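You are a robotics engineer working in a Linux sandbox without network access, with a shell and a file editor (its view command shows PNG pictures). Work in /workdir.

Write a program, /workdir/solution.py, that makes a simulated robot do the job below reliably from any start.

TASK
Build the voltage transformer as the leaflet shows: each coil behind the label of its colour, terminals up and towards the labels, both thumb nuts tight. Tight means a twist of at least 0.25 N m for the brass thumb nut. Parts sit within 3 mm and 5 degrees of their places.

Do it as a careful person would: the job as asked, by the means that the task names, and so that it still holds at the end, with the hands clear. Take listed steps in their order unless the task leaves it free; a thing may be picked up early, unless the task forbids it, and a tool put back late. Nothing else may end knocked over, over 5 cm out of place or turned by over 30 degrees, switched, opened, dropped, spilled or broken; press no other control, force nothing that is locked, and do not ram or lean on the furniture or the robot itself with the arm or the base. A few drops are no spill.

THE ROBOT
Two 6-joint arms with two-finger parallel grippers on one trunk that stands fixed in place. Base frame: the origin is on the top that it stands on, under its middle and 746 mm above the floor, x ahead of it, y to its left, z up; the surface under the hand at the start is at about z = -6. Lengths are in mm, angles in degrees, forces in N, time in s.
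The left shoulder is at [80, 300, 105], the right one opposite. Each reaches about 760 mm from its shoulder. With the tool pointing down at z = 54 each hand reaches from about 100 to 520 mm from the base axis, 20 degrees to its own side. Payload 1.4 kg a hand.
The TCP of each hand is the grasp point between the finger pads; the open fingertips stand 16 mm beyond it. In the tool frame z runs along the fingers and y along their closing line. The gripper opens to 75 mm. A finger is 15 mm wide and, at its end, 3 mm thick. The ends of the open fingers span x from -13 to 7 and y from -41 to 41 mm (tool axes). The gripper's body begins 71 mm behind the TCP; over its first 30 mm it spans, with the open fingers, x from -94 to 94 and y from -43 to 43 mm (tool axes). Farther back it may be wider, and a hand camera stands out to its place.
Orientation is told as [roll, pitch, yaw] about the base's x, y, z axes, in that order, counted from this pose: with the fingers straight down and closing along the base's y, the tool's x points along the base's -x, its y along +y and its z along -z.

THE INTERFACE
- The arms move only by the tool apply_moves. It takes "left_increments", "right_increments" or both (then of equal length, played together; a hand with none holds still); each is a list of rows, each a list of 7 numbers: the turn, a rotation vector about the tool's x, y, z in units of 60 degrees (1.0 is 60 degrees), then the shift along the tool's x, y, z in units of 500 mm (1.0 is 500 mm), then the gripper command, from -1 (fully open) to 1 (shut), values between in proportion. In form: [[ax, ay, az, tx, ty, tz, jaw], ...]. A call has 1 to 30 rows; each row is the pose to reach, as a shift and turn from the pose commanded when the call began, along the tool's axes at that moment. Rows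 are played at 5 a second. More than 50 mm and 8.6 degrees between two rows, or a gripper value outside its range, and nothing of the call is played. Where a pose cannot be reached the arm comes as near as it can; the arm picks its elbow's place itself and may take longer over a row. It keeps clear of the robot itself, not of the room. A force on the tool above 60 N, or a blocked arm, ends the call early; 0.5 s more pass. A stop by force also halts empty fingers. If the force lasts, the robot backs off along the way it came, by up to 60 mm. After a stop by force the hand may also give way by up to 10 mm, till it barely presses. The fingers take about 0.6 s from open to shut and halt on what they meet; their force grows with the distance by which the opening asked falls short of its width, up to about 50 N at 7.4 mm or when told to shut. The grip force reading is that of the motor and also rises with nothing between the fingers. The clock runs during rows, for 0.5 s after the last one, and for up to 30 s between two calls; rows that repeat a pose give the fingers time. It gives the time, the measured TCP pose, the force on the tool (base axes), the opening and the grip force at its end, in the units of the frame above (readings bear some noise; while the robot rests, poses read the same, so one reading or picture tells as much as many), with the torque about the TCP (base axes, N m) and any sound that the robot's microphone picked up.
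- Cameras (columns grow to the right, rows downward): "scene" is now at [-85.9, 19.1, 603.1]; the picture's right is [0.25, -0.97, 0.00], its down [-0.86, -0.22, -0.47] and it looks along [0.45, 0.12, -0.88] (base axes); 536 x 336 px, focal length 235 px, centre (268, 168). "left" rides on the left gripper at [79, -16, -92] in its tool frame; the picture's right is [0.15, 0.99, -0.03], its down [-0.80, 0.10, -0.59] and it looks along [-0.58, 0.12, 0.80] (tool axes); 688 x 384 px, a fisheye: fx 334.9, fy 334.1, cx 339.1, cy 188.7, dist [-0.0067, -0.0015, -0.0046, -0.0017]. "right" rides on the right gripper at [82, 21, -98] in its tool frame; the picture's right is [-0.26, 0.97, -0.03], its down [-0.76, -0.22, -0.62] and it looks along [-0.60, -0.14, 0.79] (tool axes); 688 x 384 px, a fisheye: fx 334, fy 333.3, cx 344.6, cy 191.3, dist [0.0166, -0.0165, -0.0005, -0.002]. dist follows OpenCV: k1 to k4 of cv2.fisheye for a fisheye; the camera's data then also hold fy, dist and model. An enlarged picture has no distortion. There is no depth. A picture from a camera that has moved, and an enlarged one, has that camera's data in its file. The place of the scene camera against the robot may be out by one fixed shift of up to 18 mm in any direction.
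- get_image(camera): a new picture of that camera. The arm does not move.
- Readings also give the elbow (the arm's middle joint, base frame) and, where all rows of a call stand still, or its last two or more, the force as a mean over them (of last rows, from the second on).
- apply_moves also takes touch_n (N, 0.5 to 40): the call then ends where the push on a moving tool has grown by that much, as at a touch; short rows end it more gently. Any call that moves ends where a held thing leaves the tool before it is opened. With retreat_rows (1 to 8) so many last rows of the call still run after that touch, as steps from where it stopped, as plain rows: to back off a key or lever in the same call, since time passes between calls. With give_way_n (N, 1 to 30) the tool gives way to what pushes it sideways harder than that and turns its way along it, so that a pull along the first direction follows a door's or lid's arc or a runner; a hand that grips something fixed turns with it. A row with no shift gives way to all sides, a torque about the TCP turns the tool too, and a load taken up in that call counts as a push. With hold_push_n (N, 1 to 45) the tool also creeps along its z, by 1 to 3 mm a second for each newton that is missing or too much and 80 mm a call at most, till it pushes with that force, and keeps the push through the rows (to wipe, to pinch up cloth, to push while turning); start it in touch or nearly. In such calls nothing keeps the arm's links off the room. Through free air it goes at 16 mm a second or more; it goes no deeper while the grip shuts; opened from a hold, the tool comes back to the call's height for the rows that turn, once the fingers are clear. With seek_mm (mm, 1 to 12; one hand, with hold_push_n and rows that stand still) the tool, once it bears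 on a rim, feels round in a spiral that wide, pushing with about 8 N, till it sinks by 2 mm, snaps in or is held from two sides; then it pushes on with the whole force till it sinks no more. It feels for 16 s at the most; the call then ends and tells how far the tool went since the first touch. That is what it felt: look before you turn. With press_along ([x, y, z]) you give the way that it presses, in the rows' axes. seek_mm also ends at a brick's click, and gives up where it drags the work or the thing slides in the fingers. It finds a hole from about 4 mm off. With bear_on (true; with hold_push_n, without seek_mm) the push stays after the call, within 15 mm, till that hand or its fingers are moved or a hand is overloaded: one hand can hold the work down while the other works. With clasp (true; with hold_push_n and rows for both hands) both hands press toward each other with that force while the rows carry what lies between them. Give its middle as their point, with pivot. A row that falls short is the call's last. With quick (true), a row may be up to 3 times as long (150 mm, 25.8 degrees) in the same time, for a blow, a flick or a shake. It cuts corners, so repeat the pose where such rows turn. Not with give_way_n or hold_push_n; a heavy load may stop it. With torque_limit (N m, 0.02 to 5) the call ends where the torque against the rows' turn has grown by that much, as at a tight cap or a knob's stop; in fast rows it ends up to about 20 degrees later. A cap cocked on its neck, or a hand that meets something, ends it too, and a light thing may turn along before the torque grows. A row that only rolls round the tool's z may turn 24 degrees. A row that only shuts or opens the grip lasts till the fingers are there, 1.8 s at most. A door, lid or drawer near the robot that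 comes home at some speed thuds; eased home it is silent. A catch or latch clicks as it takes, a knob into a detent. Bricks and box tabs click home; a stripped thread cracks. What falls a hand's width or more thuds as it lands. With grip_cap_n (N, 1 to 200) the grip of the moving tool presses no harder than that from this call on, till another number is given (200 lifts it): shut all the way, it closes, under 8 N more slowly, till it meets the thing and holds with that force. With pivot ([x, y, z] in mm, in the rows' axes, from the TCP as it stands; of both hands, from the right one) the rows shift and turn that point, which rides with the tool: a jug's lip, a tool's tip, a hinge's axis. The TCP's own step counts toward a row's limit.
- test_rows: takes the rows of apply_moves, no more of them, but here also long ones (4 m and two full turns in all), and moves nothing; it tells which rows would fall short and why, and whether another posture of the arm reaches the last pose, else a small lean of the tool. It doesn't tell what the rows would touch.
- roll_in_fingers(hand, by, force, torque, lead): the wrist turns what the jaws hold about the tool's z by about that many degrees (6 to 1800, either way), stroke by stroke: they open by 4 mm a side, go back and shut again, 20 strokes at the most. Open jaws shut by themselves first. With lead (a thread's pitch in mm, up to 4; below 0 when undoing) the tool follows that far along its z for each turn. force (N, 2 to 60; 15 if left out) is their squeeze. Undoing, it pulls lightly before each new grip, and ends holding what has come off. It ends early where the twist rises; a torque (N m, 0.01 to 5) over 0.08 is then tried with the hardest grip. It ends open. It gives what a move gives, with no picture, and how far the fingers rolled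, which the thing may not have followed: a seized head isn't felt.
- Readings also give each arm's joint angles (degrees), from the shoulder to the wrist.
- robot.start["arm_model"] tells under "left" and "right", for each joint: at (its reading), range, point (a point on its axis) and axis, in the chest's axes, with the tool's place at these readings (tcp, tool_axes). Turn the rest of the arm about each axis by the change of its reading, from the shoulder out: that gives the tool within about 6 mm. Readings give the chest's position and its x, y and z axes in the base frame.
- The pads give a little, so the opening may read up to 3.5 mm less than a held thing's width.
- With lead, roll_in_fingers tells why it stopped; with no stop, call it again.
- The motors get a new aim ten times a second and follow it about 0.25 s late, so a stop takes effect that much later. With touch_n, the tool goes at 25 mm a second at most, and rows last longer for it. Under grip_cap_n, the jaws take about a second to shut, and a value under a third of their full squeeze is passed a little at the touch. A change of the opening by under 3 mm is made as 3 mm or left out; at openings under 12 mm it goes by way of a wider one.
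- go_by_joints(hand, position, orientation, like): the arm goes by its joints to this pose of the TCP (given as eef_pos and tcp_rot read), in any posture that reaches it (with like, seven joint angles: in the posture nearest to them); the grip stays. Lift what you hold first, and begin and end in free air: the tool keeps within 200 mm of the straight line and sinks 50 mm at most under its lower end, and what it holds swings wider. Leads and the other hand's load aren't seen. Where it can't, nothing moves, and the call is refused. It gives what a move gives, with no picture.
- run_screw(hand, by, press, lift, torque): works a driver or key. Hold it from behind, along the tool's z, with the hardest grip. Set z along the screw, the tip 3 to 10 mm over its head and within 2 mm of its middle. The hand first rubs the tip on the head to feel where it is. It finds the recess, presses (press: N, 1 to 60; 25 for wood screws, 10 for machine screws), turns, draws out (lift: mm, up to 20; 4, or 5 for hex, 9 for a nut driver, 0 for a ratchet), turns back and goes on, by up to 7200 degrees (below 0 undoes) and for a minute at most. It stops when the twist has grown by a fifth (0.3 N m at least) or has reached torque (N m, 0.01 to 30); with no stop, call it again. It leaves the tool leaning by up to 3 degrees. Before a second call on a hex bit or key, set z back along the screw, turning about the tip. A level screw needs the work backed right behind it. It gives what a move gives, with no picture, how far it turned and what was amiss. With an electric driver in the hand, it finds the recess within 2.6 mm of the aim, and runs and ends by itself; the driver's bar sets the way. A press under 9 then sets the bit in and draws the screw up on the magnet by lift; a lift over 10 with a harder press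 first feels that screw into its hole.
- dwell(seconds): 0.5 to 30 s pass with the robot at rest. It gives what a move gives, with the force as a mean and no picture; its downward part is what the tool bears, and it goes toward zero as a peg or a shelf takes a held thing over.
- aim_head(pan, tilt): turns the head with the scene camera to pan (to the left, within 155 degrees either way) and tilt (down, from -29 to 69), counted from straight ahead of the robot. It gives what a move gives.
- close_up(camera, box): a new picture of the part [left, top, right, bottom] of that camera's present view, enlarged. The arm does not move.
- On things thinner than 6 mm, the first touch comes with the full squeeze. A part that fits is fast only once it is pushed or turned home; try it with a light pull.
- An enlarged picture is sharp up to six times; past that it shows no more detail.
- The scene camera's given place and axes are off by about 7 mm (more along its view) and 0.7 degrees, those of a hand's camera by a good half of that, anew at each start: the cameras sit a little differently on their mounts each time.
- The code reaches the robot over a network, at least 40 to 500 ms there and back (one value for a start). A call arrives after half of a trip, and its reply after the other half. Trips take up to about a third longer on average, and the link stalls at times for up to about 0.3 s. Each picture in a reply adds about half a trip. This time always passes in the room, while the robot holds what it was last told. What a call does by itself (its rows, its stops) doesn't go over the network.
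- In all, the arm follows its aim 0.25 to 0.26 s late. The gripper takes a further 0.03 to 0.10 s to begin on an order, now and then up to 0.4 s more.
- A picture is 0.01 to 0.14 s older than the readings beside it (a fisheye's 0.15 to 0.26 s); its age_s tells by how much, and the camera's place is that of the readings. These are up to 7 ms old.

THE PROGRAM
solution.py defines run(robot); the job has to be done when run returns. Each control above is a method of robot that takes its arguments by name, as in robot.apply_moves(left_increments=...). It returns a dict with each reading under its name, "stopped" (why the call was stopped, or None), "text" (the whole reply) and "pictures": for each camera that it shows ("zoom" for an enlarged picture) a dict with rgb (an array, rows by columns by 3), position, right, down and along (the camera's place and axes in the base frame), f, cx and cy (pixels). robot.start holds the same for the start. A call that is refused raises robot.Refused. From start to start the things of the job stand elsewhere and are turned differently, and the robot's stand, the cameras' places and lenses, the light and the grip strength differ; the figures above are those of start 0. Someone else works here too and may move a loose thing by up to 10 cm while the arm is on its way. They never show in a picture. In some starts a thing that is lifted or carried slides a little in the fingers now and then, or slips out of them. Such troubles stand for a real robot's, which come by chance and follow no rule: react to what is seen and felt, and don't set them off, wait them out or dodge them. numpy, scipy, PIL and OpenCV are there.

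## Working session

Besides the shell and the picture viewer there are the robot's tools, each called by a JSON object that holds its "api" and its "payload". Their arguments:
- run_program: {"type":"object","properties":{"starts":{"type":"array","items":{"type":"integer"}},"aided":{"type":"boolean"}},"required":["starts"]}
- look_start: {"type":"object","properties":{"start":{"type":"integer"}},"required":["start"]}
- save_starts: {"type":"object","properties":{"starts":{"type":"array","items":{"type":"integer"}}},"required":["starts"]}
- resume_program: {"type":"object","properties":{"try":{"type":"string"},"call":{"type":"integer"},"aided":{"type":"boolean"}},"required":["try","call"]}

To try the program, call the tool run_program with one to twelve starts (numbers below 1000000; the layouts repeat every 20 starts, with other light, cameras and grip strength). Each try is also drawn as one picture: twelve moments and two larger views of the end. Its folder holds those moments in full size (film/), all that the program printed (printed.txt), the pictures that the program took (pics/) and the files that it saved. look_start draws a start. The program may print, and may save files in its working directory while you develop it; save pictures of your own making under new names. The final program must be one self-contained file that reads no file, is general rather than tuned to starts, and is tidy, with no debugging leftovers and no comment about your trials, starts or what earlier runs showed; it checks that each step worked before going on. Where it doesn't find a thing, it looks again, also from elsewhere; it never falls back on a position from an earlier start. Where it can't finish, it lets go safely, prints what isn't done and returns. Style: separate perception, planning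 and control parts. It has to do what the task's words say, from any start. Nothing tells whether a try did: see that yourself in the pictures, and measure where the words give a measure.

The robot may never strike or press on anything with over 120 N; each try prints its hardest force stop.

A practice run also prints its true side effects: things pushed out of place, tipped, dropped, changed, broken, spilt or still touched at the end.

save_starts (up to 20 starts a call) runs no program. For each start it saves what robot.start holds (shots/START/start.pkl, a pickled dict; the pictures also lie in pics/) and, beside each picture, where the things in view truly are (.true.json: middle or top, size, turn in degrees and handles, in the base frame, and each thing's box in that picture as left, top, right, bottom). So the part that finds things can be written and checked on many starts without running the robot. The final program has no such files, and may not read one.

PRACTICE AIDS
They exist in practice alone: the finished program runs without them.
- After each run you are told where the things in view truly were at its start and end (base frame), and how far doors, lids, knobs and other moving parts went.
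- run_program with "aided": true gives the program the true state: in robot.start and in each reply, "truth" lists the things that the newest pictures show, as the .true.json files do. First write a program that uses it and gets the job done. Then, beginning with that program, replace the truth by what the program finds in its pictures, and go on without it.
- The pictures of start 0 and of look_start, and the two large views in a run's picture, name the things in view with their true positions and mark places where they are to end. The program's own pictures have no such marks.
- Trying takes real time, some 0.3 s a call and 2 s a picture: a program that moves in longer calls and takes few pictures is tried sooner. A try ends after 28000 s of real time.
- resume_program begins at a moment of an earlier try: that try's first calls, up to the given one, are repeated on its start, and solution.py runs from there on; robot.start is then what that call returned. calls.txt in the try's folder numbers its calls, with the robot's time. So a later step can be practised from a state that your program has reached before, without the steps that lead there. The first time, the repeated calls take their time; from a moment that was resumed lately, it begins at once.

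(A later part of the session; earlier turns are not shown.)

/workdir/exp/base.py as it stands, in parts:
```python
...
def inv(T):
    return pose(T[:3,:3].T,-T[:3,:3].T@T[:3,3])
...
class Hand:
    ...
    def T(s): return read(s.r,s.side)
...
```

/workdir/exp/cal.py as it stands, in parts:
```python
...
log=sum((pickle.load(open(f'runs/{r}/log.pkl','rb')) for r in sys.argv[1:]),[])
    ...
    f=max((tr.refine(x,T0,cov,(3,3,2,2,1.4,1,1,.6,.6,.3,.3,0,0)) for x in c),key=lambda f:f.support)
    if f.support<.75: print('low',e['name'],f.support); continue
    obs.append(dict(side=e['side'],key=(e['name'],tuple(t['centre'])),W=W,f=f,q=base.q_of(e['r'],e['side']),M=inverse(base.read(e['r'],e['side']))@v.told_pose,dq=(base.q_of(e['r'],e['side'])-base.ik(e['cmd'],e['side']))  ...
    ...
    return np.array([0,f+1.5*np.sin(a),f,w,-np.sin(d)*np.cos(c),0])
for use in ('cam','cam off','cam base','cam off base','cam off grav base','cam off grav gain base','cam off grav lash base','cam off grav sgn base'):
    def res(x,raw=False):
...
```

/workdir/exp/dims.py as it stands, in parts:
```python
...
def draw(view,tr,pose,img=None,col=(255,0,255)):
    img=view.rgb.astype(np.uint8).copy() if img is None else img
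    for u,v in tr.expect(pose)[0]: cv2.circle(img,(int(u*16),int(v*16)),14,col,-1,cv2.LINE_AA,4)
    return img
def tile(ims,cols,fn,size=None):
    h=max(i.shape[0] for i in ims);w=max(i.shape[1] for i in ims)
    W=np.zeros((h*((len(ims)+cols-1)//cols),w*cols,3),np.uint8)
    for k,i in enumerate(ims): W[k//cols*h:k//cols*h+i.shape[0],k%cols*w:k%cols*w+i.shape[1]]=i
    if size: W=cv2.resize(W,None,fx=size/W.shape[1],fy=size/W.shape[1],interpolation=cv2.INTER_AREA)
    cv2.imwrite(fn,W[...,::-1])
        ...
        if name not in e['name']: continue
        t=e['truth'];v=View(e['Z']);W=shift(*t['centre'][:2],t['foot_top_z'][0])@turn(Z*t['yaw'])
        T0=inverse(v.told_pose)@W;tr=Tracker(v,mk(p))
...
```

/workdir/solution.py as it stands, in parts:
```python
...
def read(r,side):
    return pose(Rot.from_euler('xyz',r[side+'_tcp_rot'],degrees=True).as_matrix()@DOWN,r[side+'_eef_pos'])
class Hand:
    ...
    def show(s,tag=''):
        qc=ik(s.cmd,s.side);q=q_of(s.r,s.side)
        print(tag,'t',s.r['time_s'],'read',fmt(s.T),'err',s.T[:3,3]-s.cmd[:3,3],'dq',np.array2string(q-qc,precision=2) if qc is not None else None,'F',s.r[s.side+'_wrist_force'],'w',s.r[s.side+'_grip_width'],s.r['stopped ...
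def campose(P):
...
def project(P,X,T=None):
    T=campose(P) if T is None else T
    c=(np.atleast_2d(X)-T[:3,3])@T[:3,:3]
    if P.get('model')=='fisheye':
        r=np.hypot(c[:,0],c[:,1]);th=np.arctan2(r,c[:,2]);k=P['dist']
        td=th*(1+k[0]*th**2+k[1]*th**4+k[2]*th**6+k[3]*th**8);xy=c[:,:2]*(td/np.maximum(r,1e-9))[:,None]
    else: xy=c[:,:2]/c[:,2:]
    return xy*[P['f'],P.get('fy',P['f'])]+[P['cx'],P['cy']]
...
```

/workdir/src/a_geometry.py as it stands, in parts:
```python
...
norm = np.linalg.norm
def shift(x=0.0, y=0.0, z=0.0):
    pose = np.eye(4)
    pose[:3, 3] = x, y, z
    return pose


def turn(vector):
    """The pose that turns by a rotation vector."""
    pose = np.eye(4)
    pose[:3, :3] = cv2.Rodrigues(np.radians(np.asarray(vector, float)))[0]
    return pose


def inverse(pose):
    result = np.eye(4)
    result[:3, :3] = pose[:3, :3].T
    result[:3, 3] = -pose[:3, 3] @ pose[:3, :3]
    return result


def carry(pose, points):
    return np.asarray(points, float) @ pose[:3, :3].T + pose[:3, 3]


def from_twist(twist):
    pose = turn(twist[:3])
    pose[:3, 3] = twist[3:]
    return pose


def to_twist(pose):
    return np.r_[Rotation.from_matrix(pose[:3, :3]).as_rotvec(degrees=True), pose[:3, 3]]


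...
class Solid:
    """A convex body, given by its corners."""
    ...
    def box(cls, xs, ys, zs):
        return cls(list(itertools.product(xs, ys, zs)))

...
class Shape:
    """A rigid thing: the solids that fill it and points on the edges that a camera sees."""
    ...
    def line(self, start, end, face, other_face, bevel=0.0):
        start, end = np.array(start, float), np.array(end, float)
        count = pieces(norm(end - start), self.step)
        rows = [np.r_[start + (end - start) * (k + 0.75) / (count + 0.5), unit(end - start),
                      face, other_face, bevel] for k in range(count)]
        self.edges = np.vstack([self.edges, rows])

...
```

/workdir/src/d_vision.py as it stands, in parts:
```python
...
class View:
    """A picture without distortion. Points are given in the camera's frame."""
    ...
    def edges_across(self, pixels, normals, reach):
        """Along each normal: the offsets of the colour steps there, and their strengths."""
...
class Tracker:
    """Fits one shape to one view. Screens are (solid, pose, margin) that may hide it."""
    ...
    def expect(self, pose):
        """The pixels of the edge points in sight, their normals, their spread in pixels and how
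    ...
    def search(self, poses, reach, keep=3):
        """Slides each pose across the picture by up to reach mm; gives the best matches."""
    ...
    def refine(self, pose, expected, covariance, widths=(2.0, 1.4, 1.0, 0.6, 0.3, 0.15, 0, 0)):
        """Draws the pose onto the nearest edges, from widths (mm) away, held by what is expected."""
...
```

{"api": "run_program", "payload": {"starts": [6,31,7,0,5,9,10,12,16], "aided": true}}

```text
start 6: the program ran to its end; ended at 11 s after 22 calls; force stops 0; side effects: none; picture: runs/008_start6/film.png
truly, at the start (base frame, mm): transformer core middle [215.0, 43.0, 70.0], turned 2.0 degrees; pressboard collar middle [170.0, 185.0, 0.0], turned 156.0 degrees; red coil middle [320.0, 159.0, 26.0], turned -118.0 degrees; pressboard collar middle [391.0, 38.0, 0.0], turned -158.0 degrees; blue coil middle [329.0, -185.0, 26.0], turned -91.0 degrees; iron yoke middle [418.0, 290.0, 8.0], turned 67.0 degrees; clamp bar middle [223.0, -265.0, 0.0], turned 122.0 degrees; brass thumb nut middle [222.0, 271.0, 2.0], turned 139.0 degrees; brass thumb nut middle [292.0, -375.0, 2.0], turned -21.0 degrees; transformer leaflet middle [607.0, 103.0, 128.0], turned -90.0 degrees
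truly, at the end (base frame, mm): transformer core middle [215.0, 43.0, 70.0], turned 2.0 degrees; pressboard collar middle [170.0, 185.0, 0.0], turned 156.0 degrees; red coil middle [320.0, 159.0, 26.0], turned -118.0 degrees; pressboard collar middle [391.0, 38.0, 0.0], turned -158.0 degrees; blue coil middle [329.0, -185.0, 26.0], turned -91.0 degrees; iron yoke middle [418.0, 290.0, 8.0], turned 67.0 degrees; clamp bar middle [223.0, -265.0, 0.0], turned 122.0 degrees; brass thumb nut middle [222.0, 271.0, 2.0], turned 139.0 degrees; brass thumb nut middle [292.0, -375.0, 2.0], turned -21.0 degrees; transformer leaflet middle [607.0, 103.0, 128.0], turned -90.0 degrees

start 31: the program ran to its end; ended at 4 s after 22 calls; force stops 0; side effects: none; picture: runs/008_start31/film.png
truly, at the start (base frame, mm): transformer core middle [204.0, 51.0, 65.0], turned 87.0 degrees; pressboard collar middle [454.0, 409.0, -5.0], turned -152.0 degrees; red coil middle [336.0, 148.0, 21.0], turned 51.0 degrees; pressboard collar middle [153.0, -134.0, -5.0], turned -65.0 degrees; blue coil middle [371.0, -184.0, 21.0], turned -138.0 degrees; iron yoke middle [465.0, 133.0, 3.0], turned 60.0 degrees; clamp bar middle [229.0, -395.0, -5.0], turned 147.0 degrees; brass thumb nut middle [303.0, 284.0, -3.0], turned -5.0 degrees; brass thumb nut middle [371.0, -254.0, -3.0], turned -30.0 degrees; transformer leaflet middle [602.0, -15.0, 123.0], turned -94.0 degrees
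truly, at the end (base frame, mm): transformer core middle [204.0, 51.0, 65.0], turned 87.0 degrees; pressboard collar middle [454.0, 409.0, -5.0], turned -152.0 degrees; red coil middle [336.0, 148.0, 21.0], turned 51.0 degrees; pressboard collar middle [153.0, -134.0, -5.0], turned -65.0 degrees; blue coil middle [371.0, -184.0, 21.0], turned -138.0 degrees; iron yoke middle [465.0, 133.0, 3.0], turned 60.0 degrees; clamp bar middle [229.0, -395.0, -5.0], turned 147.0 degrees; brass thumb nut middle [303.0, 284.0, -3.0], turned -5.0 degrees; brass thumb nut middle [371.0, -254.0, -3.0], turned -30.0 degrees; transformer leaflet middle [602.0, -15.0, 123.0], turned -94.0 degrees

start 7: the program ran to its end; ended at 9 s after 22 calls; force stops 0; side effects: none; picture: runs/008_start7/film.png
truly, at the start (base frame, mm): transformer core middle [150.0, 91.0, 71.0], turned 85.0 degrees; pressboard collar middle [342.0, 169.0, 1.0], turned -12.0 degrees; red coil middle [299.0, 268.0, 27.0], turned 174.0 degrees; pressboard collar middle [287.0, -270.0, 1.0], turned -47.0 degrees; blue coil middle [349.0, 60.0, 27.0], turned -75.0 degrees; iron yoke middle [320.0, 360.0, 9.0], turned -4.0 degrees; clamp bar middle [337.0, -90.0, 1.0], turned -82.0 degrees; brass thumb nut middle [277.0, 441.0, 3.0], turned 110.0 degrees; brass thumb nut middle [300.0, -203.0, 3.0], turned -67.0 degrees; transformer leaflet middle [553.0, 135.0, 129.0], turned -91.0 degrees
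truly, at the end (base frame, mm): transformer core middle [150.0, 91.0, 71.0], turned 85.0 degrees; pressboard collar middle [342.0, 169.0, 1.0], turned -12.0 degrees; red coil middle [299.0, 268.0, 27.0], turned 174.0 degrees; pressboard collar middle [287.0, -270.0, 1.0], turned -47.0 degrees; blue coil middle [349.0, 60.0, 27.0], turned -75.0 degrees; iron yoke middle [320.0, 360.0, 9.0], turned -4.0 degrees; clamp bar middle [337.0, -90.0, 1.0], turned -82.0 degrees; brass thumb nut middle [277.0, 441.0, 3.0], turned 110.0 degrees; brass thumb nut middle [300.0, -203.0, 3.0], turned -67.0 degrees; transformer leaflet middle [553.0, 135.0, 129.0], turned -91.0 degrees

start 0: the program ran to its end; ended at 5 s after 22 calls; force stops 0; side effects: none; picture: runs/008_start0/film.png
truly, at the start (base frame, mm): transformer core middle [281.0, 62.0, 69.0], turned 142.0 degrees; pressboard collar middle [575.0, 327.0, -1.0], turned -91.0 degrees; red coil middle [143.0, -97.0, 25.0], turned -111.0 degrees; pressboard collar middle [87.0, 101.0, -1.0], turned -153.0 degrees; blue coil middle [454.0, 105.0, 25.0], turned -15.0 degrees; iron yoke middle [441.0, 237.0, 7.0], turned -80.0 degrees; clamp bar middle [-2.0, 163.0, -1.0], turned -172.0 degrees; brass thumb nut middle [330.0, 165.0, 1.0], turned 63.0 degrees; brass thumb nut middle [55.0, -106.0, 1.0], turned 36.0 degrees; transformer leaflet middle [482.0, -98.0, 127.0], turned -141.0 degrees
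truly, at the end (base frame, mm): transformer core middle [281.0, 62.0, 69.0], turned 142.0 degrees; pressboard collar middle [575.0, 327.0, -1.0], turned -91.0 degrees; red coil middle [143.0, -97.0, 25.0], turned -111.0 degrees; pressboard collar middle [87.0, 101.0, -1.0], turned -153.0 degrees; blue coil middle [454.0, 105.0, 25.0], turned -15.0 degrees; iron yoke middle [441.0, 237.0, 7.0], turned -80.0 degrees; clamp bar middle [-2.0, 163.0, -1.0], turned -172.0 degrees; brass thumb nut middle [330.0, 165.0, 1.0], turned 63.0 degrees; brass thumb nut middle [55.0, -106.0, 1.0], turned 36.0 degrees; transformer leaflet middle [482.0, -98.0, 127.0], turned -141.0 degrees

start 5: the program ran to its end; ended at 3 s after 22 calls; force stops 0; side effects: none; picture: runs/008_start5/film.png
truly, at the start (base frame, mm): transformer core middle [426.0, -184.0, 69.0], turned -33.0 degrees; pressboard collar middle [111.0, -134.0, -1.0], turned -74.0 degrees; red coil middle [571.0, -283.0, 25.0], turned 175.0 degrees; pressboard collar middle [256.0, -331.0, -1.0], turned -64.0 degrees; blue coil middle [308.0, -5.0, 25.0], turned -19.0 degrees; iron yoke middle [226.0, 70.0, 7.0], turned 60.0 degrees; clamp bar middle [505.0, -400.0, -1.0], turned 19.0 degrees; brass thumb nut middle [119.0, 72.0, 1.0], turned 178.0 degrees; brass thumb nut middle [776.0, -347.0, 1.0], turned 61.0 degrees; transformer leaflet middle [562.0, 8.0, 127.0], turned -33.0 degrees
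truly, at the end (base frame, mm): transformer core middle [426.0, -184.0, 69.0], turned -33.0 degrees; pressboard collar middle [111.0, -134.0, -1.0], turned -74.0 degrees; red coil middle [571.0, -283.0, 25.0], turned 175.0 degrees; pressboard collar middle [256.0, -331.0, -1.0], turned -64.0 degrees; blue coil middle [308.0, -5.0, 25.0], turned -19.0 degrees; iron yoke middle [226.0, 70.0, 7.0], turned 60.0 degrees; clamp bar middle [505.0, -400.0, -1.0], turned 19.0 degrees; brass thumb nut middle [119.0, 72.0, 1.0], turned 178.0 degrees; brass thumb nut middle [776.0, -347.0, 1.0], turned 61.0 degrees; transformer leaflet middle [562.0, 8.0, 127.0], turned -33.0 degrees

start 9: the program ran to its end; ended at 2 s after 22 calls; force stops 0; side effects: none; picture: runs/008_start9/film.png
truly, at the start (base frame, mm): transformer core middle [385.0, -202.0, 71.0], turned -39.0 degrees; pressboard collar middle [454.0, -112.0, 0.0], turned 91.0 degrees; red coil middle [174.0, -83.0, 27.0], turned 8.0 degrees; pressboard collar middle [282.0, -447.0, 0.0], turned -103.0 degrees; blue coil middle [491.0, -319.0, 27.0], turned -11.0 degrees; iron yoke middle [227.0, -278.0, 9.0], turned 12.0 degrees; clamp bar middle [686.0, -213.0, 0.0], turned -134.0 degrees; brass thumb nut middle [247.0, 51.0, 2.0], turned -40.0 degrees; brass thumb nut middle [579.0, -155.0, 2.0], turned 8.0 degrees; transformer leaflet middle [530.0, 54.0, 128.0], turned -39.0 degrees
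truly, at the end (base frame, mm): transformer core middle [385.0, -202.0, 71.0], turned -39.0 degrees; pressboard collar middle [454.0, -112.0, 0.0], turned 91.0 degrees; red coil middle [174.0, -83.0, 27.0], turned 8.0 degrees; pressboard collar middle [282.0, -447.0, 0.0], turned -103.0 degrees; blue coil middle [491.0, -319.0, 27.0], turned -11.0 degrees; iron yoke middle [227.0, -278.0, 9.0], turned 12.0 degrees; clamp bar middle [686.0, -213.0, 0.0], turned -134.0 degrees; brass thumb nut middle [247.0, 51.0, 2.0], turned -40.0 degrees; brass thumb nut middle [579.0, -155.0, 2.0], turned 8.0 degrees; transformer leaflet middle [530.0, 54.0, 128.0], turned -39.0 degrees

start 10: the program ran to its end; ended at 2 s after 22 calls; force stops 0; side effects: none; picture: runs/008_start10/film.png
truly, at the start (base frame, mm): transformer core middle [284.0, -348.0, 71.0], turned -57.0 degrees; pressboard collar middle [197.0, 86.0, 0.0], turned 91.0 degrees; red coil middle [539.0, -296.0, 27.0], turned 131.0 degrees; pressboard collar middle [478.0, -235.0, 0.0], turned 145.0 degrees; blue coil middle [398.0, -169.0, 27.0], turned 99.0 degrees; iron yoke middle [191.0, -114.0, 9.0], turned -58.0 degrees; clamp bar middle [487.0, -469.0, 0.0], turned 27.0 degrees; brass thumb nut middle [261.0, 23.0, 2.0], turned -82.0 degrees; brass thumb nut middle [695.0, -355.0, 2.0], turned -1.0 degrees; transformer leaflet middle [605.0, -6.0, 128.0], turned -47.0 degrees
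truly, at the end (base frame, mm): transformer core middle [284.0, -348.0, 71.0], turned -57.0 degrees; pressboard collar middle [197.0, 86.0, 0.0], turned 91.0 degrees; red coil middle [539.0, -296.0, 27.0], turned 131.0 degrees; pressboard collar middle [478.0, -235.0, 0.0], turned 145.0 degrees; blue coil middle [398.0, -169.0, 27.0], turned 99.0 degrees; iron yoke middle [191.0, -114.0, 9.0], turned -58.0 degrees; clamp bar middle [487.0, -469.0, 0.0], turned 27.0 degrees; brass thumb nut middle [261.0, 23.0, 2.0], turned -82.0 degrees; brass thumb nut middle [695.0, -355.0, 2.0], turned -1.0 degrees; transformer leaflet middle [605.0, -6.0, 128.0], turned -47.0 degrees

start 12: the program ran to its end; ended at 5 s after 22 calls; force stops 0; side effects: none; picture: runs/008_start12/film.png
truly, at the start (base frame, mm): transformer core middle [627.0, 12.0, 71.0], turned -18.0 degrees; pressboard collar middle [632.0, -183.0, 1.0], turned 112.0 degrees; red coil middle [273.0, -37.0, 27.0], turned -179.0 degrees; pressboard collar middle [147.0, -161.0, 1.0], turned 133.0 degrees; blue coil middle [458.0, -228.0, 27.0], turned 140.0 degrees; iron yoke middle [655.0, -331.0, 9.0], turned 148.0 degrees; clamp bar middle [344.0, -150.0, 1.0], turned 72.0 degrees; brass thumb nut middle [760.0, -167.0, 3.0], turned -92.0 degrees; brass thumb nut middle [91.0, 32.0, 3.0], turned -90.0 degrees; transformer leaflet middle [368.0, -410.0, 129.0], turned 169.0 degrees
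truly, at the end (base frame, mm): transformer core middle [627.0, 12.0, 71.0], turned -18.0 degrees; pressboard collar middle [632.0, -183.0, 1.0], turned 112.0 degrees; red coil middle [273.0, -37.0, 27.0], turned -179.0 degrees; pressboard collar middle [147.0, -161.0, 1.0], turned 133.0 degrees; blue coil middle [458.0, -228.0, 27.0], turned 140.0 degrees; iron yoke middle [655.0, -331.0, 9.0], turned 148.0 degrees; clamp bar middle [344.0, -150.0, 1.0], turned 72.0 degrees; brass thumb nut middle [760.0, -167.0, 3.0], turned -92.0 degrees; brass thumb nut middle [91.0, 32.0, 3.0], turned -90.0 degrees; transformer leaflet middle [368.0, -410.0, 129.0], turned 169.0 degrees

start 16: the program ran to its end; ended at 7 s after 22 calls; force stops 0; side effects: none; picture: runs/008_start16/film.png
truly, at the start (base frame, mm): transformer core middle [398.0, 171.0, 65.0], turned -77.0 degrees; pressboard collar middle [253.0, 10.0, -5.0], turned 4.0 degrees; red coil middle [604.0, 186.0, 21.0], turned -30.0 degrees; pressboard collar middle [368.0, 3.0, -5.0], turned 111.0 degrees; blue coil middle [189.0, 165.0, 21.0], turned -116.0 degrees; iron yoke middle [-6.0, 158.0, 3.0], turned -30.0 degrees; clamp bar middle [448.0, -28.0, -5.0], turned -127.0 degrees; brass thumb nut middle [37.0, 75.0, -3.0], turned 6.0 degrees; brass thumb nut middle [778.0, 289.0, -3.0], turned 28.0 degrees; transformer leaflet middle [356.0, 406.0, 123.0], turned 13.0 degrees
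truly, at the end (base frame, mm): transformer core middle [398.0, 171.0, 65.0], turned -77.0 degrees; pressboard collar middle [253.0, 10.0, -5.0], turned 4.0 degrees; red coil middle [604.0, 186.0, 21.0], turned -30.0 degrees; pressboard collar middle [368.0, 3.0, -5.0], turned 111.0 degrees; blue coil middle [189.0, 165.0, 21.0], turned -116.0 degrees; iron yoke middle [-6.0, 158.0, 3.0], turned -30.0 degrees; clamp bar middle [448.0, -28.0, -5.0], turned -127.0 degrees; brass thumb nut middle [37.0, 75.0, -3.0], turned 6.0 degrees; brass thumb nut middle [778.0, 289.0, -3.0], turned 28.0 degrees; transformer leaflet middle [356.0, 406.0, 123.0], turned 13.0 degrees
```

```bash
cd /workdir
cat > /tmp/f.py <<'E'
import sys,pickle
sys.argv=['x','007_start%s'%sys.argv[1]];S=sys.argv[1][9:]
s=open('exp/cal.py').read().replace("for use in ('cam','cam off','cam base','cam off base','cam off grav base','cam off grav gain base','cam off grav lash base','cam off grav sgn base')","for use in ('cam off grav sgn base ',)").replace("print('low',e['name'],f.support); ","")
exec(s)
d=pickle.load(open(f'runs/008_start{S}/log.pkl','rb'));out=[]
for side,p in (('left',r.x[:30]),('right',r.x[30:60])):
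    v=View(d['fingers'][side]);M0=inverse(base.read(d['start'],side))@v.told_pose
    out.append((d['fingers'][side],M0,M0@from_twist(p[6:12]),d['start'][side+'_grip_width']))
pickle.dump(out,open(f'/tmp/fing{S}.pkl','wb'))
E
for s in 6 31 7; do python3 /tmp/f.py $s; done
cat > /tmp/g.py <<'E'
import sys,pickle
sys.argv=['x'];__name__='x';exec(open('exp/dims.py').read())
ims=[]
for S in (6,31,7):
    for P,M0,M,w in pickle.load(open(f'/tmp/fing{S}.pkl','rb')):
        v=View(P);im=(255*(v.rgb/255)**.6).astype(np.uint8)
        for sg in(-1,1):
            pts=np.array([(x,sg*w/2,z) for x,z in ((6,-71),(7,10),(3,16),(-5,16),(-13,8),(-20,-5),(-45,-40))])
            cv2.polylines(im,[(v.project(carry(inverse(M),pts))*16).astype(np.int32)],False,(255,0,255),1,cv2.LINE_AA,4)
        ims.append(im[180:520])
tile(ims,2,'/tmp/m.png')
E
python3 /tmp/g.py
```

```text
cam off grav sgn base  46 cost 294 rms [0.11 0.15 0.13 0.92 0.55 0.37]
cam off grav sgn base  50 cost 992 rms [0.22 0.13 0.16 0.89 1.97 0.87]
cam off grav sgn base  33 cost 248 rms [0.15 0.09 0.13 0.47 1.06 0.48]
```

View /tmp/m.png

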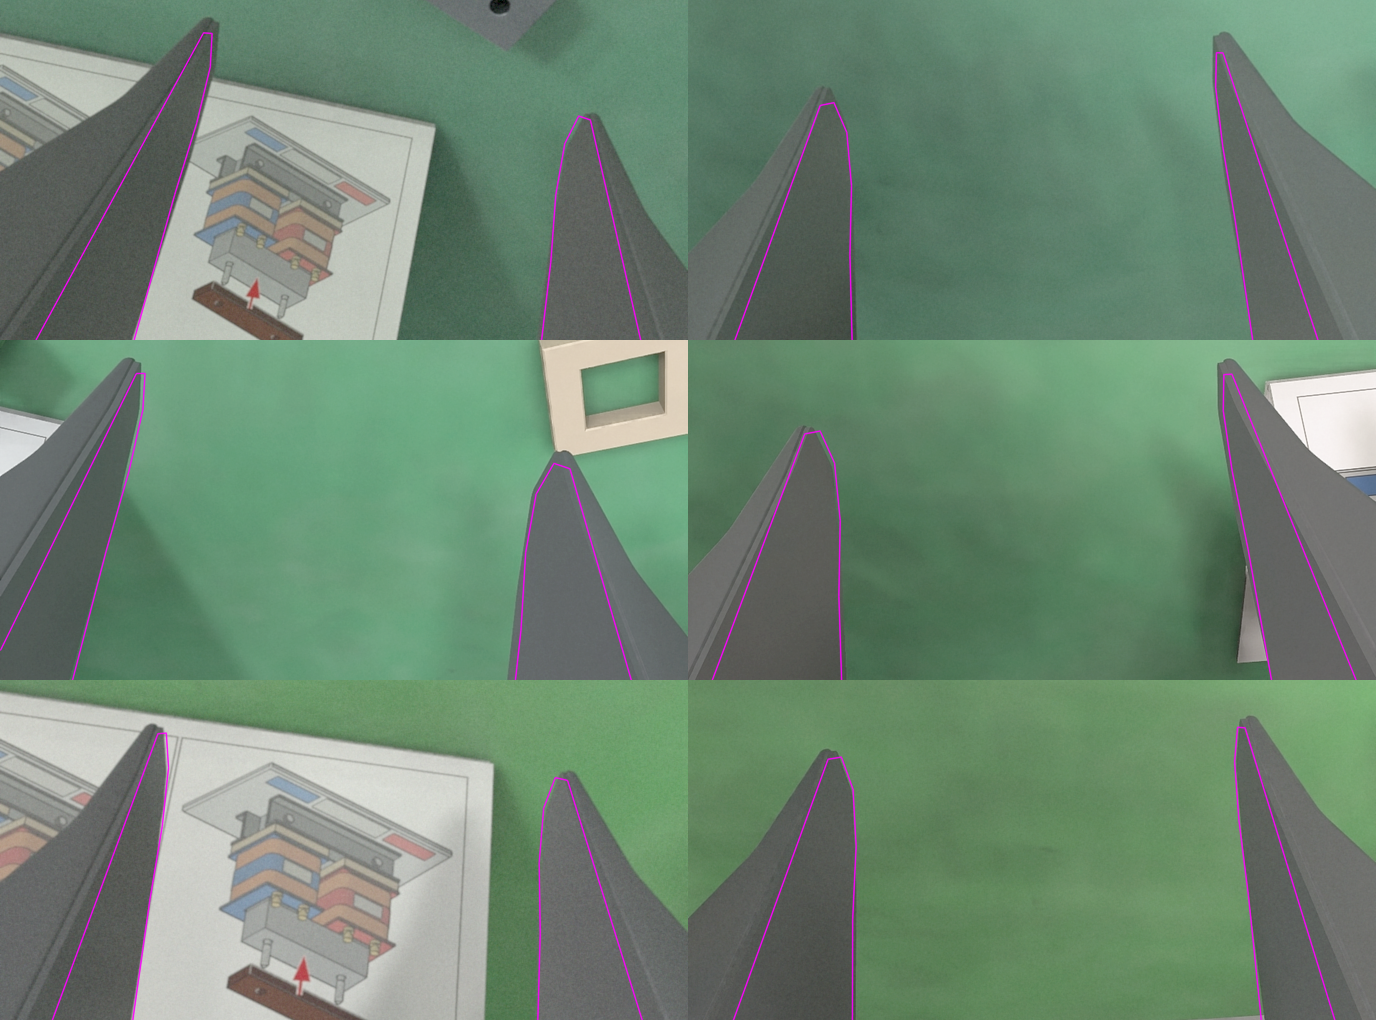

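```bash
cd /workdir; cat > exp/dims2.py <<'E'
import sys,pickle
what=sys.argv[1];__name__='x';exec(open('exp/dims.py').read())
sys.path.insert(0,'exp'); import base
def bundle(mk,p,items,widths,fixed=()):
    global pieces
    keys=[k for k in p if k not in fixed]
    counts=[];mode=['rec',0];pc=pieces
    def pieces(l,s):
        if mode[0]=='rec': counts.append(pc(l,s));return counts[-1]
        mode[1]+=1;return counts[(mode[1]-1)%len(counts)]
    mk(p);mode[0]='play'
    for width in widths:
        sh=mk(p);H=np.eye(len(keys))*.3;g=np.zeros(len(keys))
        alts=[mk({**p,k:p[k]+1e-5}) for k in keys]
        for it in items:
            v,T0,pose,cov=it;tr=Tracker(v,sh);pose=it[2]=tr.refine(pose,T0,cov,(width,width)).pose
            px,n,sp,J=tr.expect(pose);sp=np.hypot(sp,width*v.focal/norm(pose[:3,3]))
            try: K=np.column_stack([((Tracker(v,a).expect(pose)[0]-px)*n).sum(1)/1e-5 for a in alts])
            except ValueError: continue
            off,st=v.edges_across(px,n,int(3+2.5*sp.max()));mer=st/(st+4)/(1+(off/sp[:,None])**2/4)**2;b=mer.argmax(1);r=np.arange(len(b))
            w=mer[r,b]/sp**2/4;A=np.c_[J,K];HH=A.T*w@A;gg=A.T*w@off[r,b];HH[:6,:6]+=np.linalg.inv(cov);gg[:6]-=np.linalg.inv(cov)@to_twist(inverse(T0)@pose)
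            S=HH[6:,:6]@np.linalg.inv(HH[:6,:6]);H+=HH[6:,6:]-S@HH[:6,6:];g+=gg[6:]-S@gg[:6]
        for k,x in zip(keys,np.linalg.solve(H,g)):p[k]+=x
    print({k:(round(float(p[k]),2),round(float(s),2)) for k,s in zip(keys,np.sqrt(np.diag(np.linalg.inv(H))))})
if what=='f':
    def mk(p):
        s=Shape(1.5);s.solids.append(Solid.box((0,1),(-1,1),(30,31)))
        for sg in(-1,1):
            pts=[(p['x0'],0,-28),(p['x1'],0,p['z1']),(p['x2'],0,p['z2']),(p['x3'],0.3,p['z2']),(p['x3'],p['t'],p['z2']),(7,p['t2'],p['z4']),(7,p['t3'],-20)]
            pts=[(x,sg*(37.5+y),z) for x,y,z in pts]
            for a,b in zip(pts,pts[1:]):
                s.step=0.5 if norm(np.subtract(a,b))<4 else 1.5
                s.line(a,b,X,X)
        s.step=1.5
        return s
    p=dict(x0=-37,x1=-13,z1=8,x2=-5,z2=16.5,x3=4.5,t=2.2,t2=6,z4=-3,t3=13)
    items=[]
    for S in (6,31,7,0,5,9,10,12,16):
        d=pickle.load(open(f'runs/008_start{S}/log.pkl','rb'))
        for k,side in enumerate(('left','right')):
            v=View(d['fingers'][side]);M=inverse(base.read(d['start'],side))@v.told_pose;cov=np.diag([.5,.5,.5,4,4,4.])**2
            if S in(6,31,7): M=pickle.load(open(f'/tmp/fing{S}.pkl','rb'))[k][2];cov=np.diag([.3,.3,.5,1,1,1.])**2
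            T0=inverse(M);tr=Tracker(v,mk(p))
            c=tr.search([shift(*(T0[:3,3]*k))@T0 for k in np.arange(-.12,.13,.015)],12,3)
            f=max((tr.refine(x,T0,cov) for x in c),key=lambda f:f.support)
            items.append([v,T0,f.pose,cov])
    bundle(mk,p,items,(1,1,.6,.6,.3,.3,.3,.15,.15,.15,0,0,0,0,0))
    ims=[]
    for v,T0,pose,cov in items:
        tr=Tracker(v,mk(p));f=tr.refine(pose,T0,cov,(0,0));print(round(f.support,2),f.count,to_twist(T0@inverse(f.pose)))
        ims.append(draw(v,tr,f.pose)[170:470])
    tile(ims[:4],2,'/tmp/m.png')
else:
    ims=[]
    for S in (0,5,10,31):
        d=pickle.load(open(f'runs/008_start{S}/log.pkl','rb'));T=d['tiles'][2]
        P=dict(T[0]);P['rgb']=np.vstack([np.hstack([T[0]['rgb'],T[1]['rgb']]),np.hstack([T[2]['rgb'],T[3]['rgb']])]);v=View(P)
        t=[t for t in d['start']['truth'] if 'leaflet' in t['name']][0];W=shift(*t['centre'][:2],t['foot_top_z'][0])@turn(Z*t['yaw'])
        im=P['rgb'].copy()
        for pts in ([(-210,-96,0),(210,-96,0),(210,0,265),(-210,0,265)],[(-210,96,0),(210,96,0),(210,0,265),(-210,0,265)]):
            cv2.polylines(im,[(v.project(carry(inverse(v.told_pose)@W,pts))*16).astype(np.int32)],True,(255,0,255),1,cv2.LINE_AA,4)
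        ims.append(im)
    tile(ims,2,'/tmp/m2.png',1600)
E
python3 exp/dims2.py f; python3 exp/dims2.py l
```

```text
{'x0': (-39.1, 0.29), 'x1': (-18.32, 0.48), 'z1': (2.73, 0.71), 'x2': (-6.01, 0.2), 'z2': (16.64, 0.36), 'x3': (4.47, 0.17), 't': (2.78, 0.04), 't2': (6.26, 0.1), 'z4': (-13.57, 0.42), 't3': (8.84, 0.21)}
0.88 150 [ 0.3  0.5 -1.2 -2.1  0.8 -0.1]
0.9 150 [ 0.2 -0.   0.4  0.5  2.6 -0.5]
0.95 148 [ 0.  -0.2 -0.   0.9  1.1  0.4]
0.89 150 [ 0.1 -0.4  1.2  1.8  0.8  0.1]
0.91 150 [ 0.2 -0.  -0.1 -0.1  0.2  2. ]
0.91 150 [ 0.2  0.1  0.4 -0.3  0.6  1.7]
0.91 150 [-0.  -0.8 -0.2 -0.5  1.9 -1.1]
0.87 150 [ 0.4  0.3  0.7 -2.1 -0.3 -4. ]
0.93 150 [-0.  -0.2 -0.4  2.3  0.8  1.6]
0.85 150 [ 0.   0.2  0.7 -1.5  3.4 -0.3]
0.89 150 [ 0.2 -0.4 -0.3  1.4  1.   1.2]
0.88 150 [ 0.   0.4  0.5 -0.5 -1.5 -1.6]
0.95 140 [ 0.3 -0.2 -0.2 -1.1  0.4 10.6]
0.89 150 [-0.3  0.4  0.3 -1.  -0.5 -6. ]
0.91 150 [-0.4 -0.3 -0.8  1.5 -0.8  4.6]
0.89 150 [ 0.6  0.5  0.5 -0.7 -2.1  1.2]
0.94 150 [ 0.4 -0.5 -0.1 -0.4  0.4 -2.1]
0.91 150 [ 0.1  0.3  0.2 -1.9  2.4 -0.4]
```

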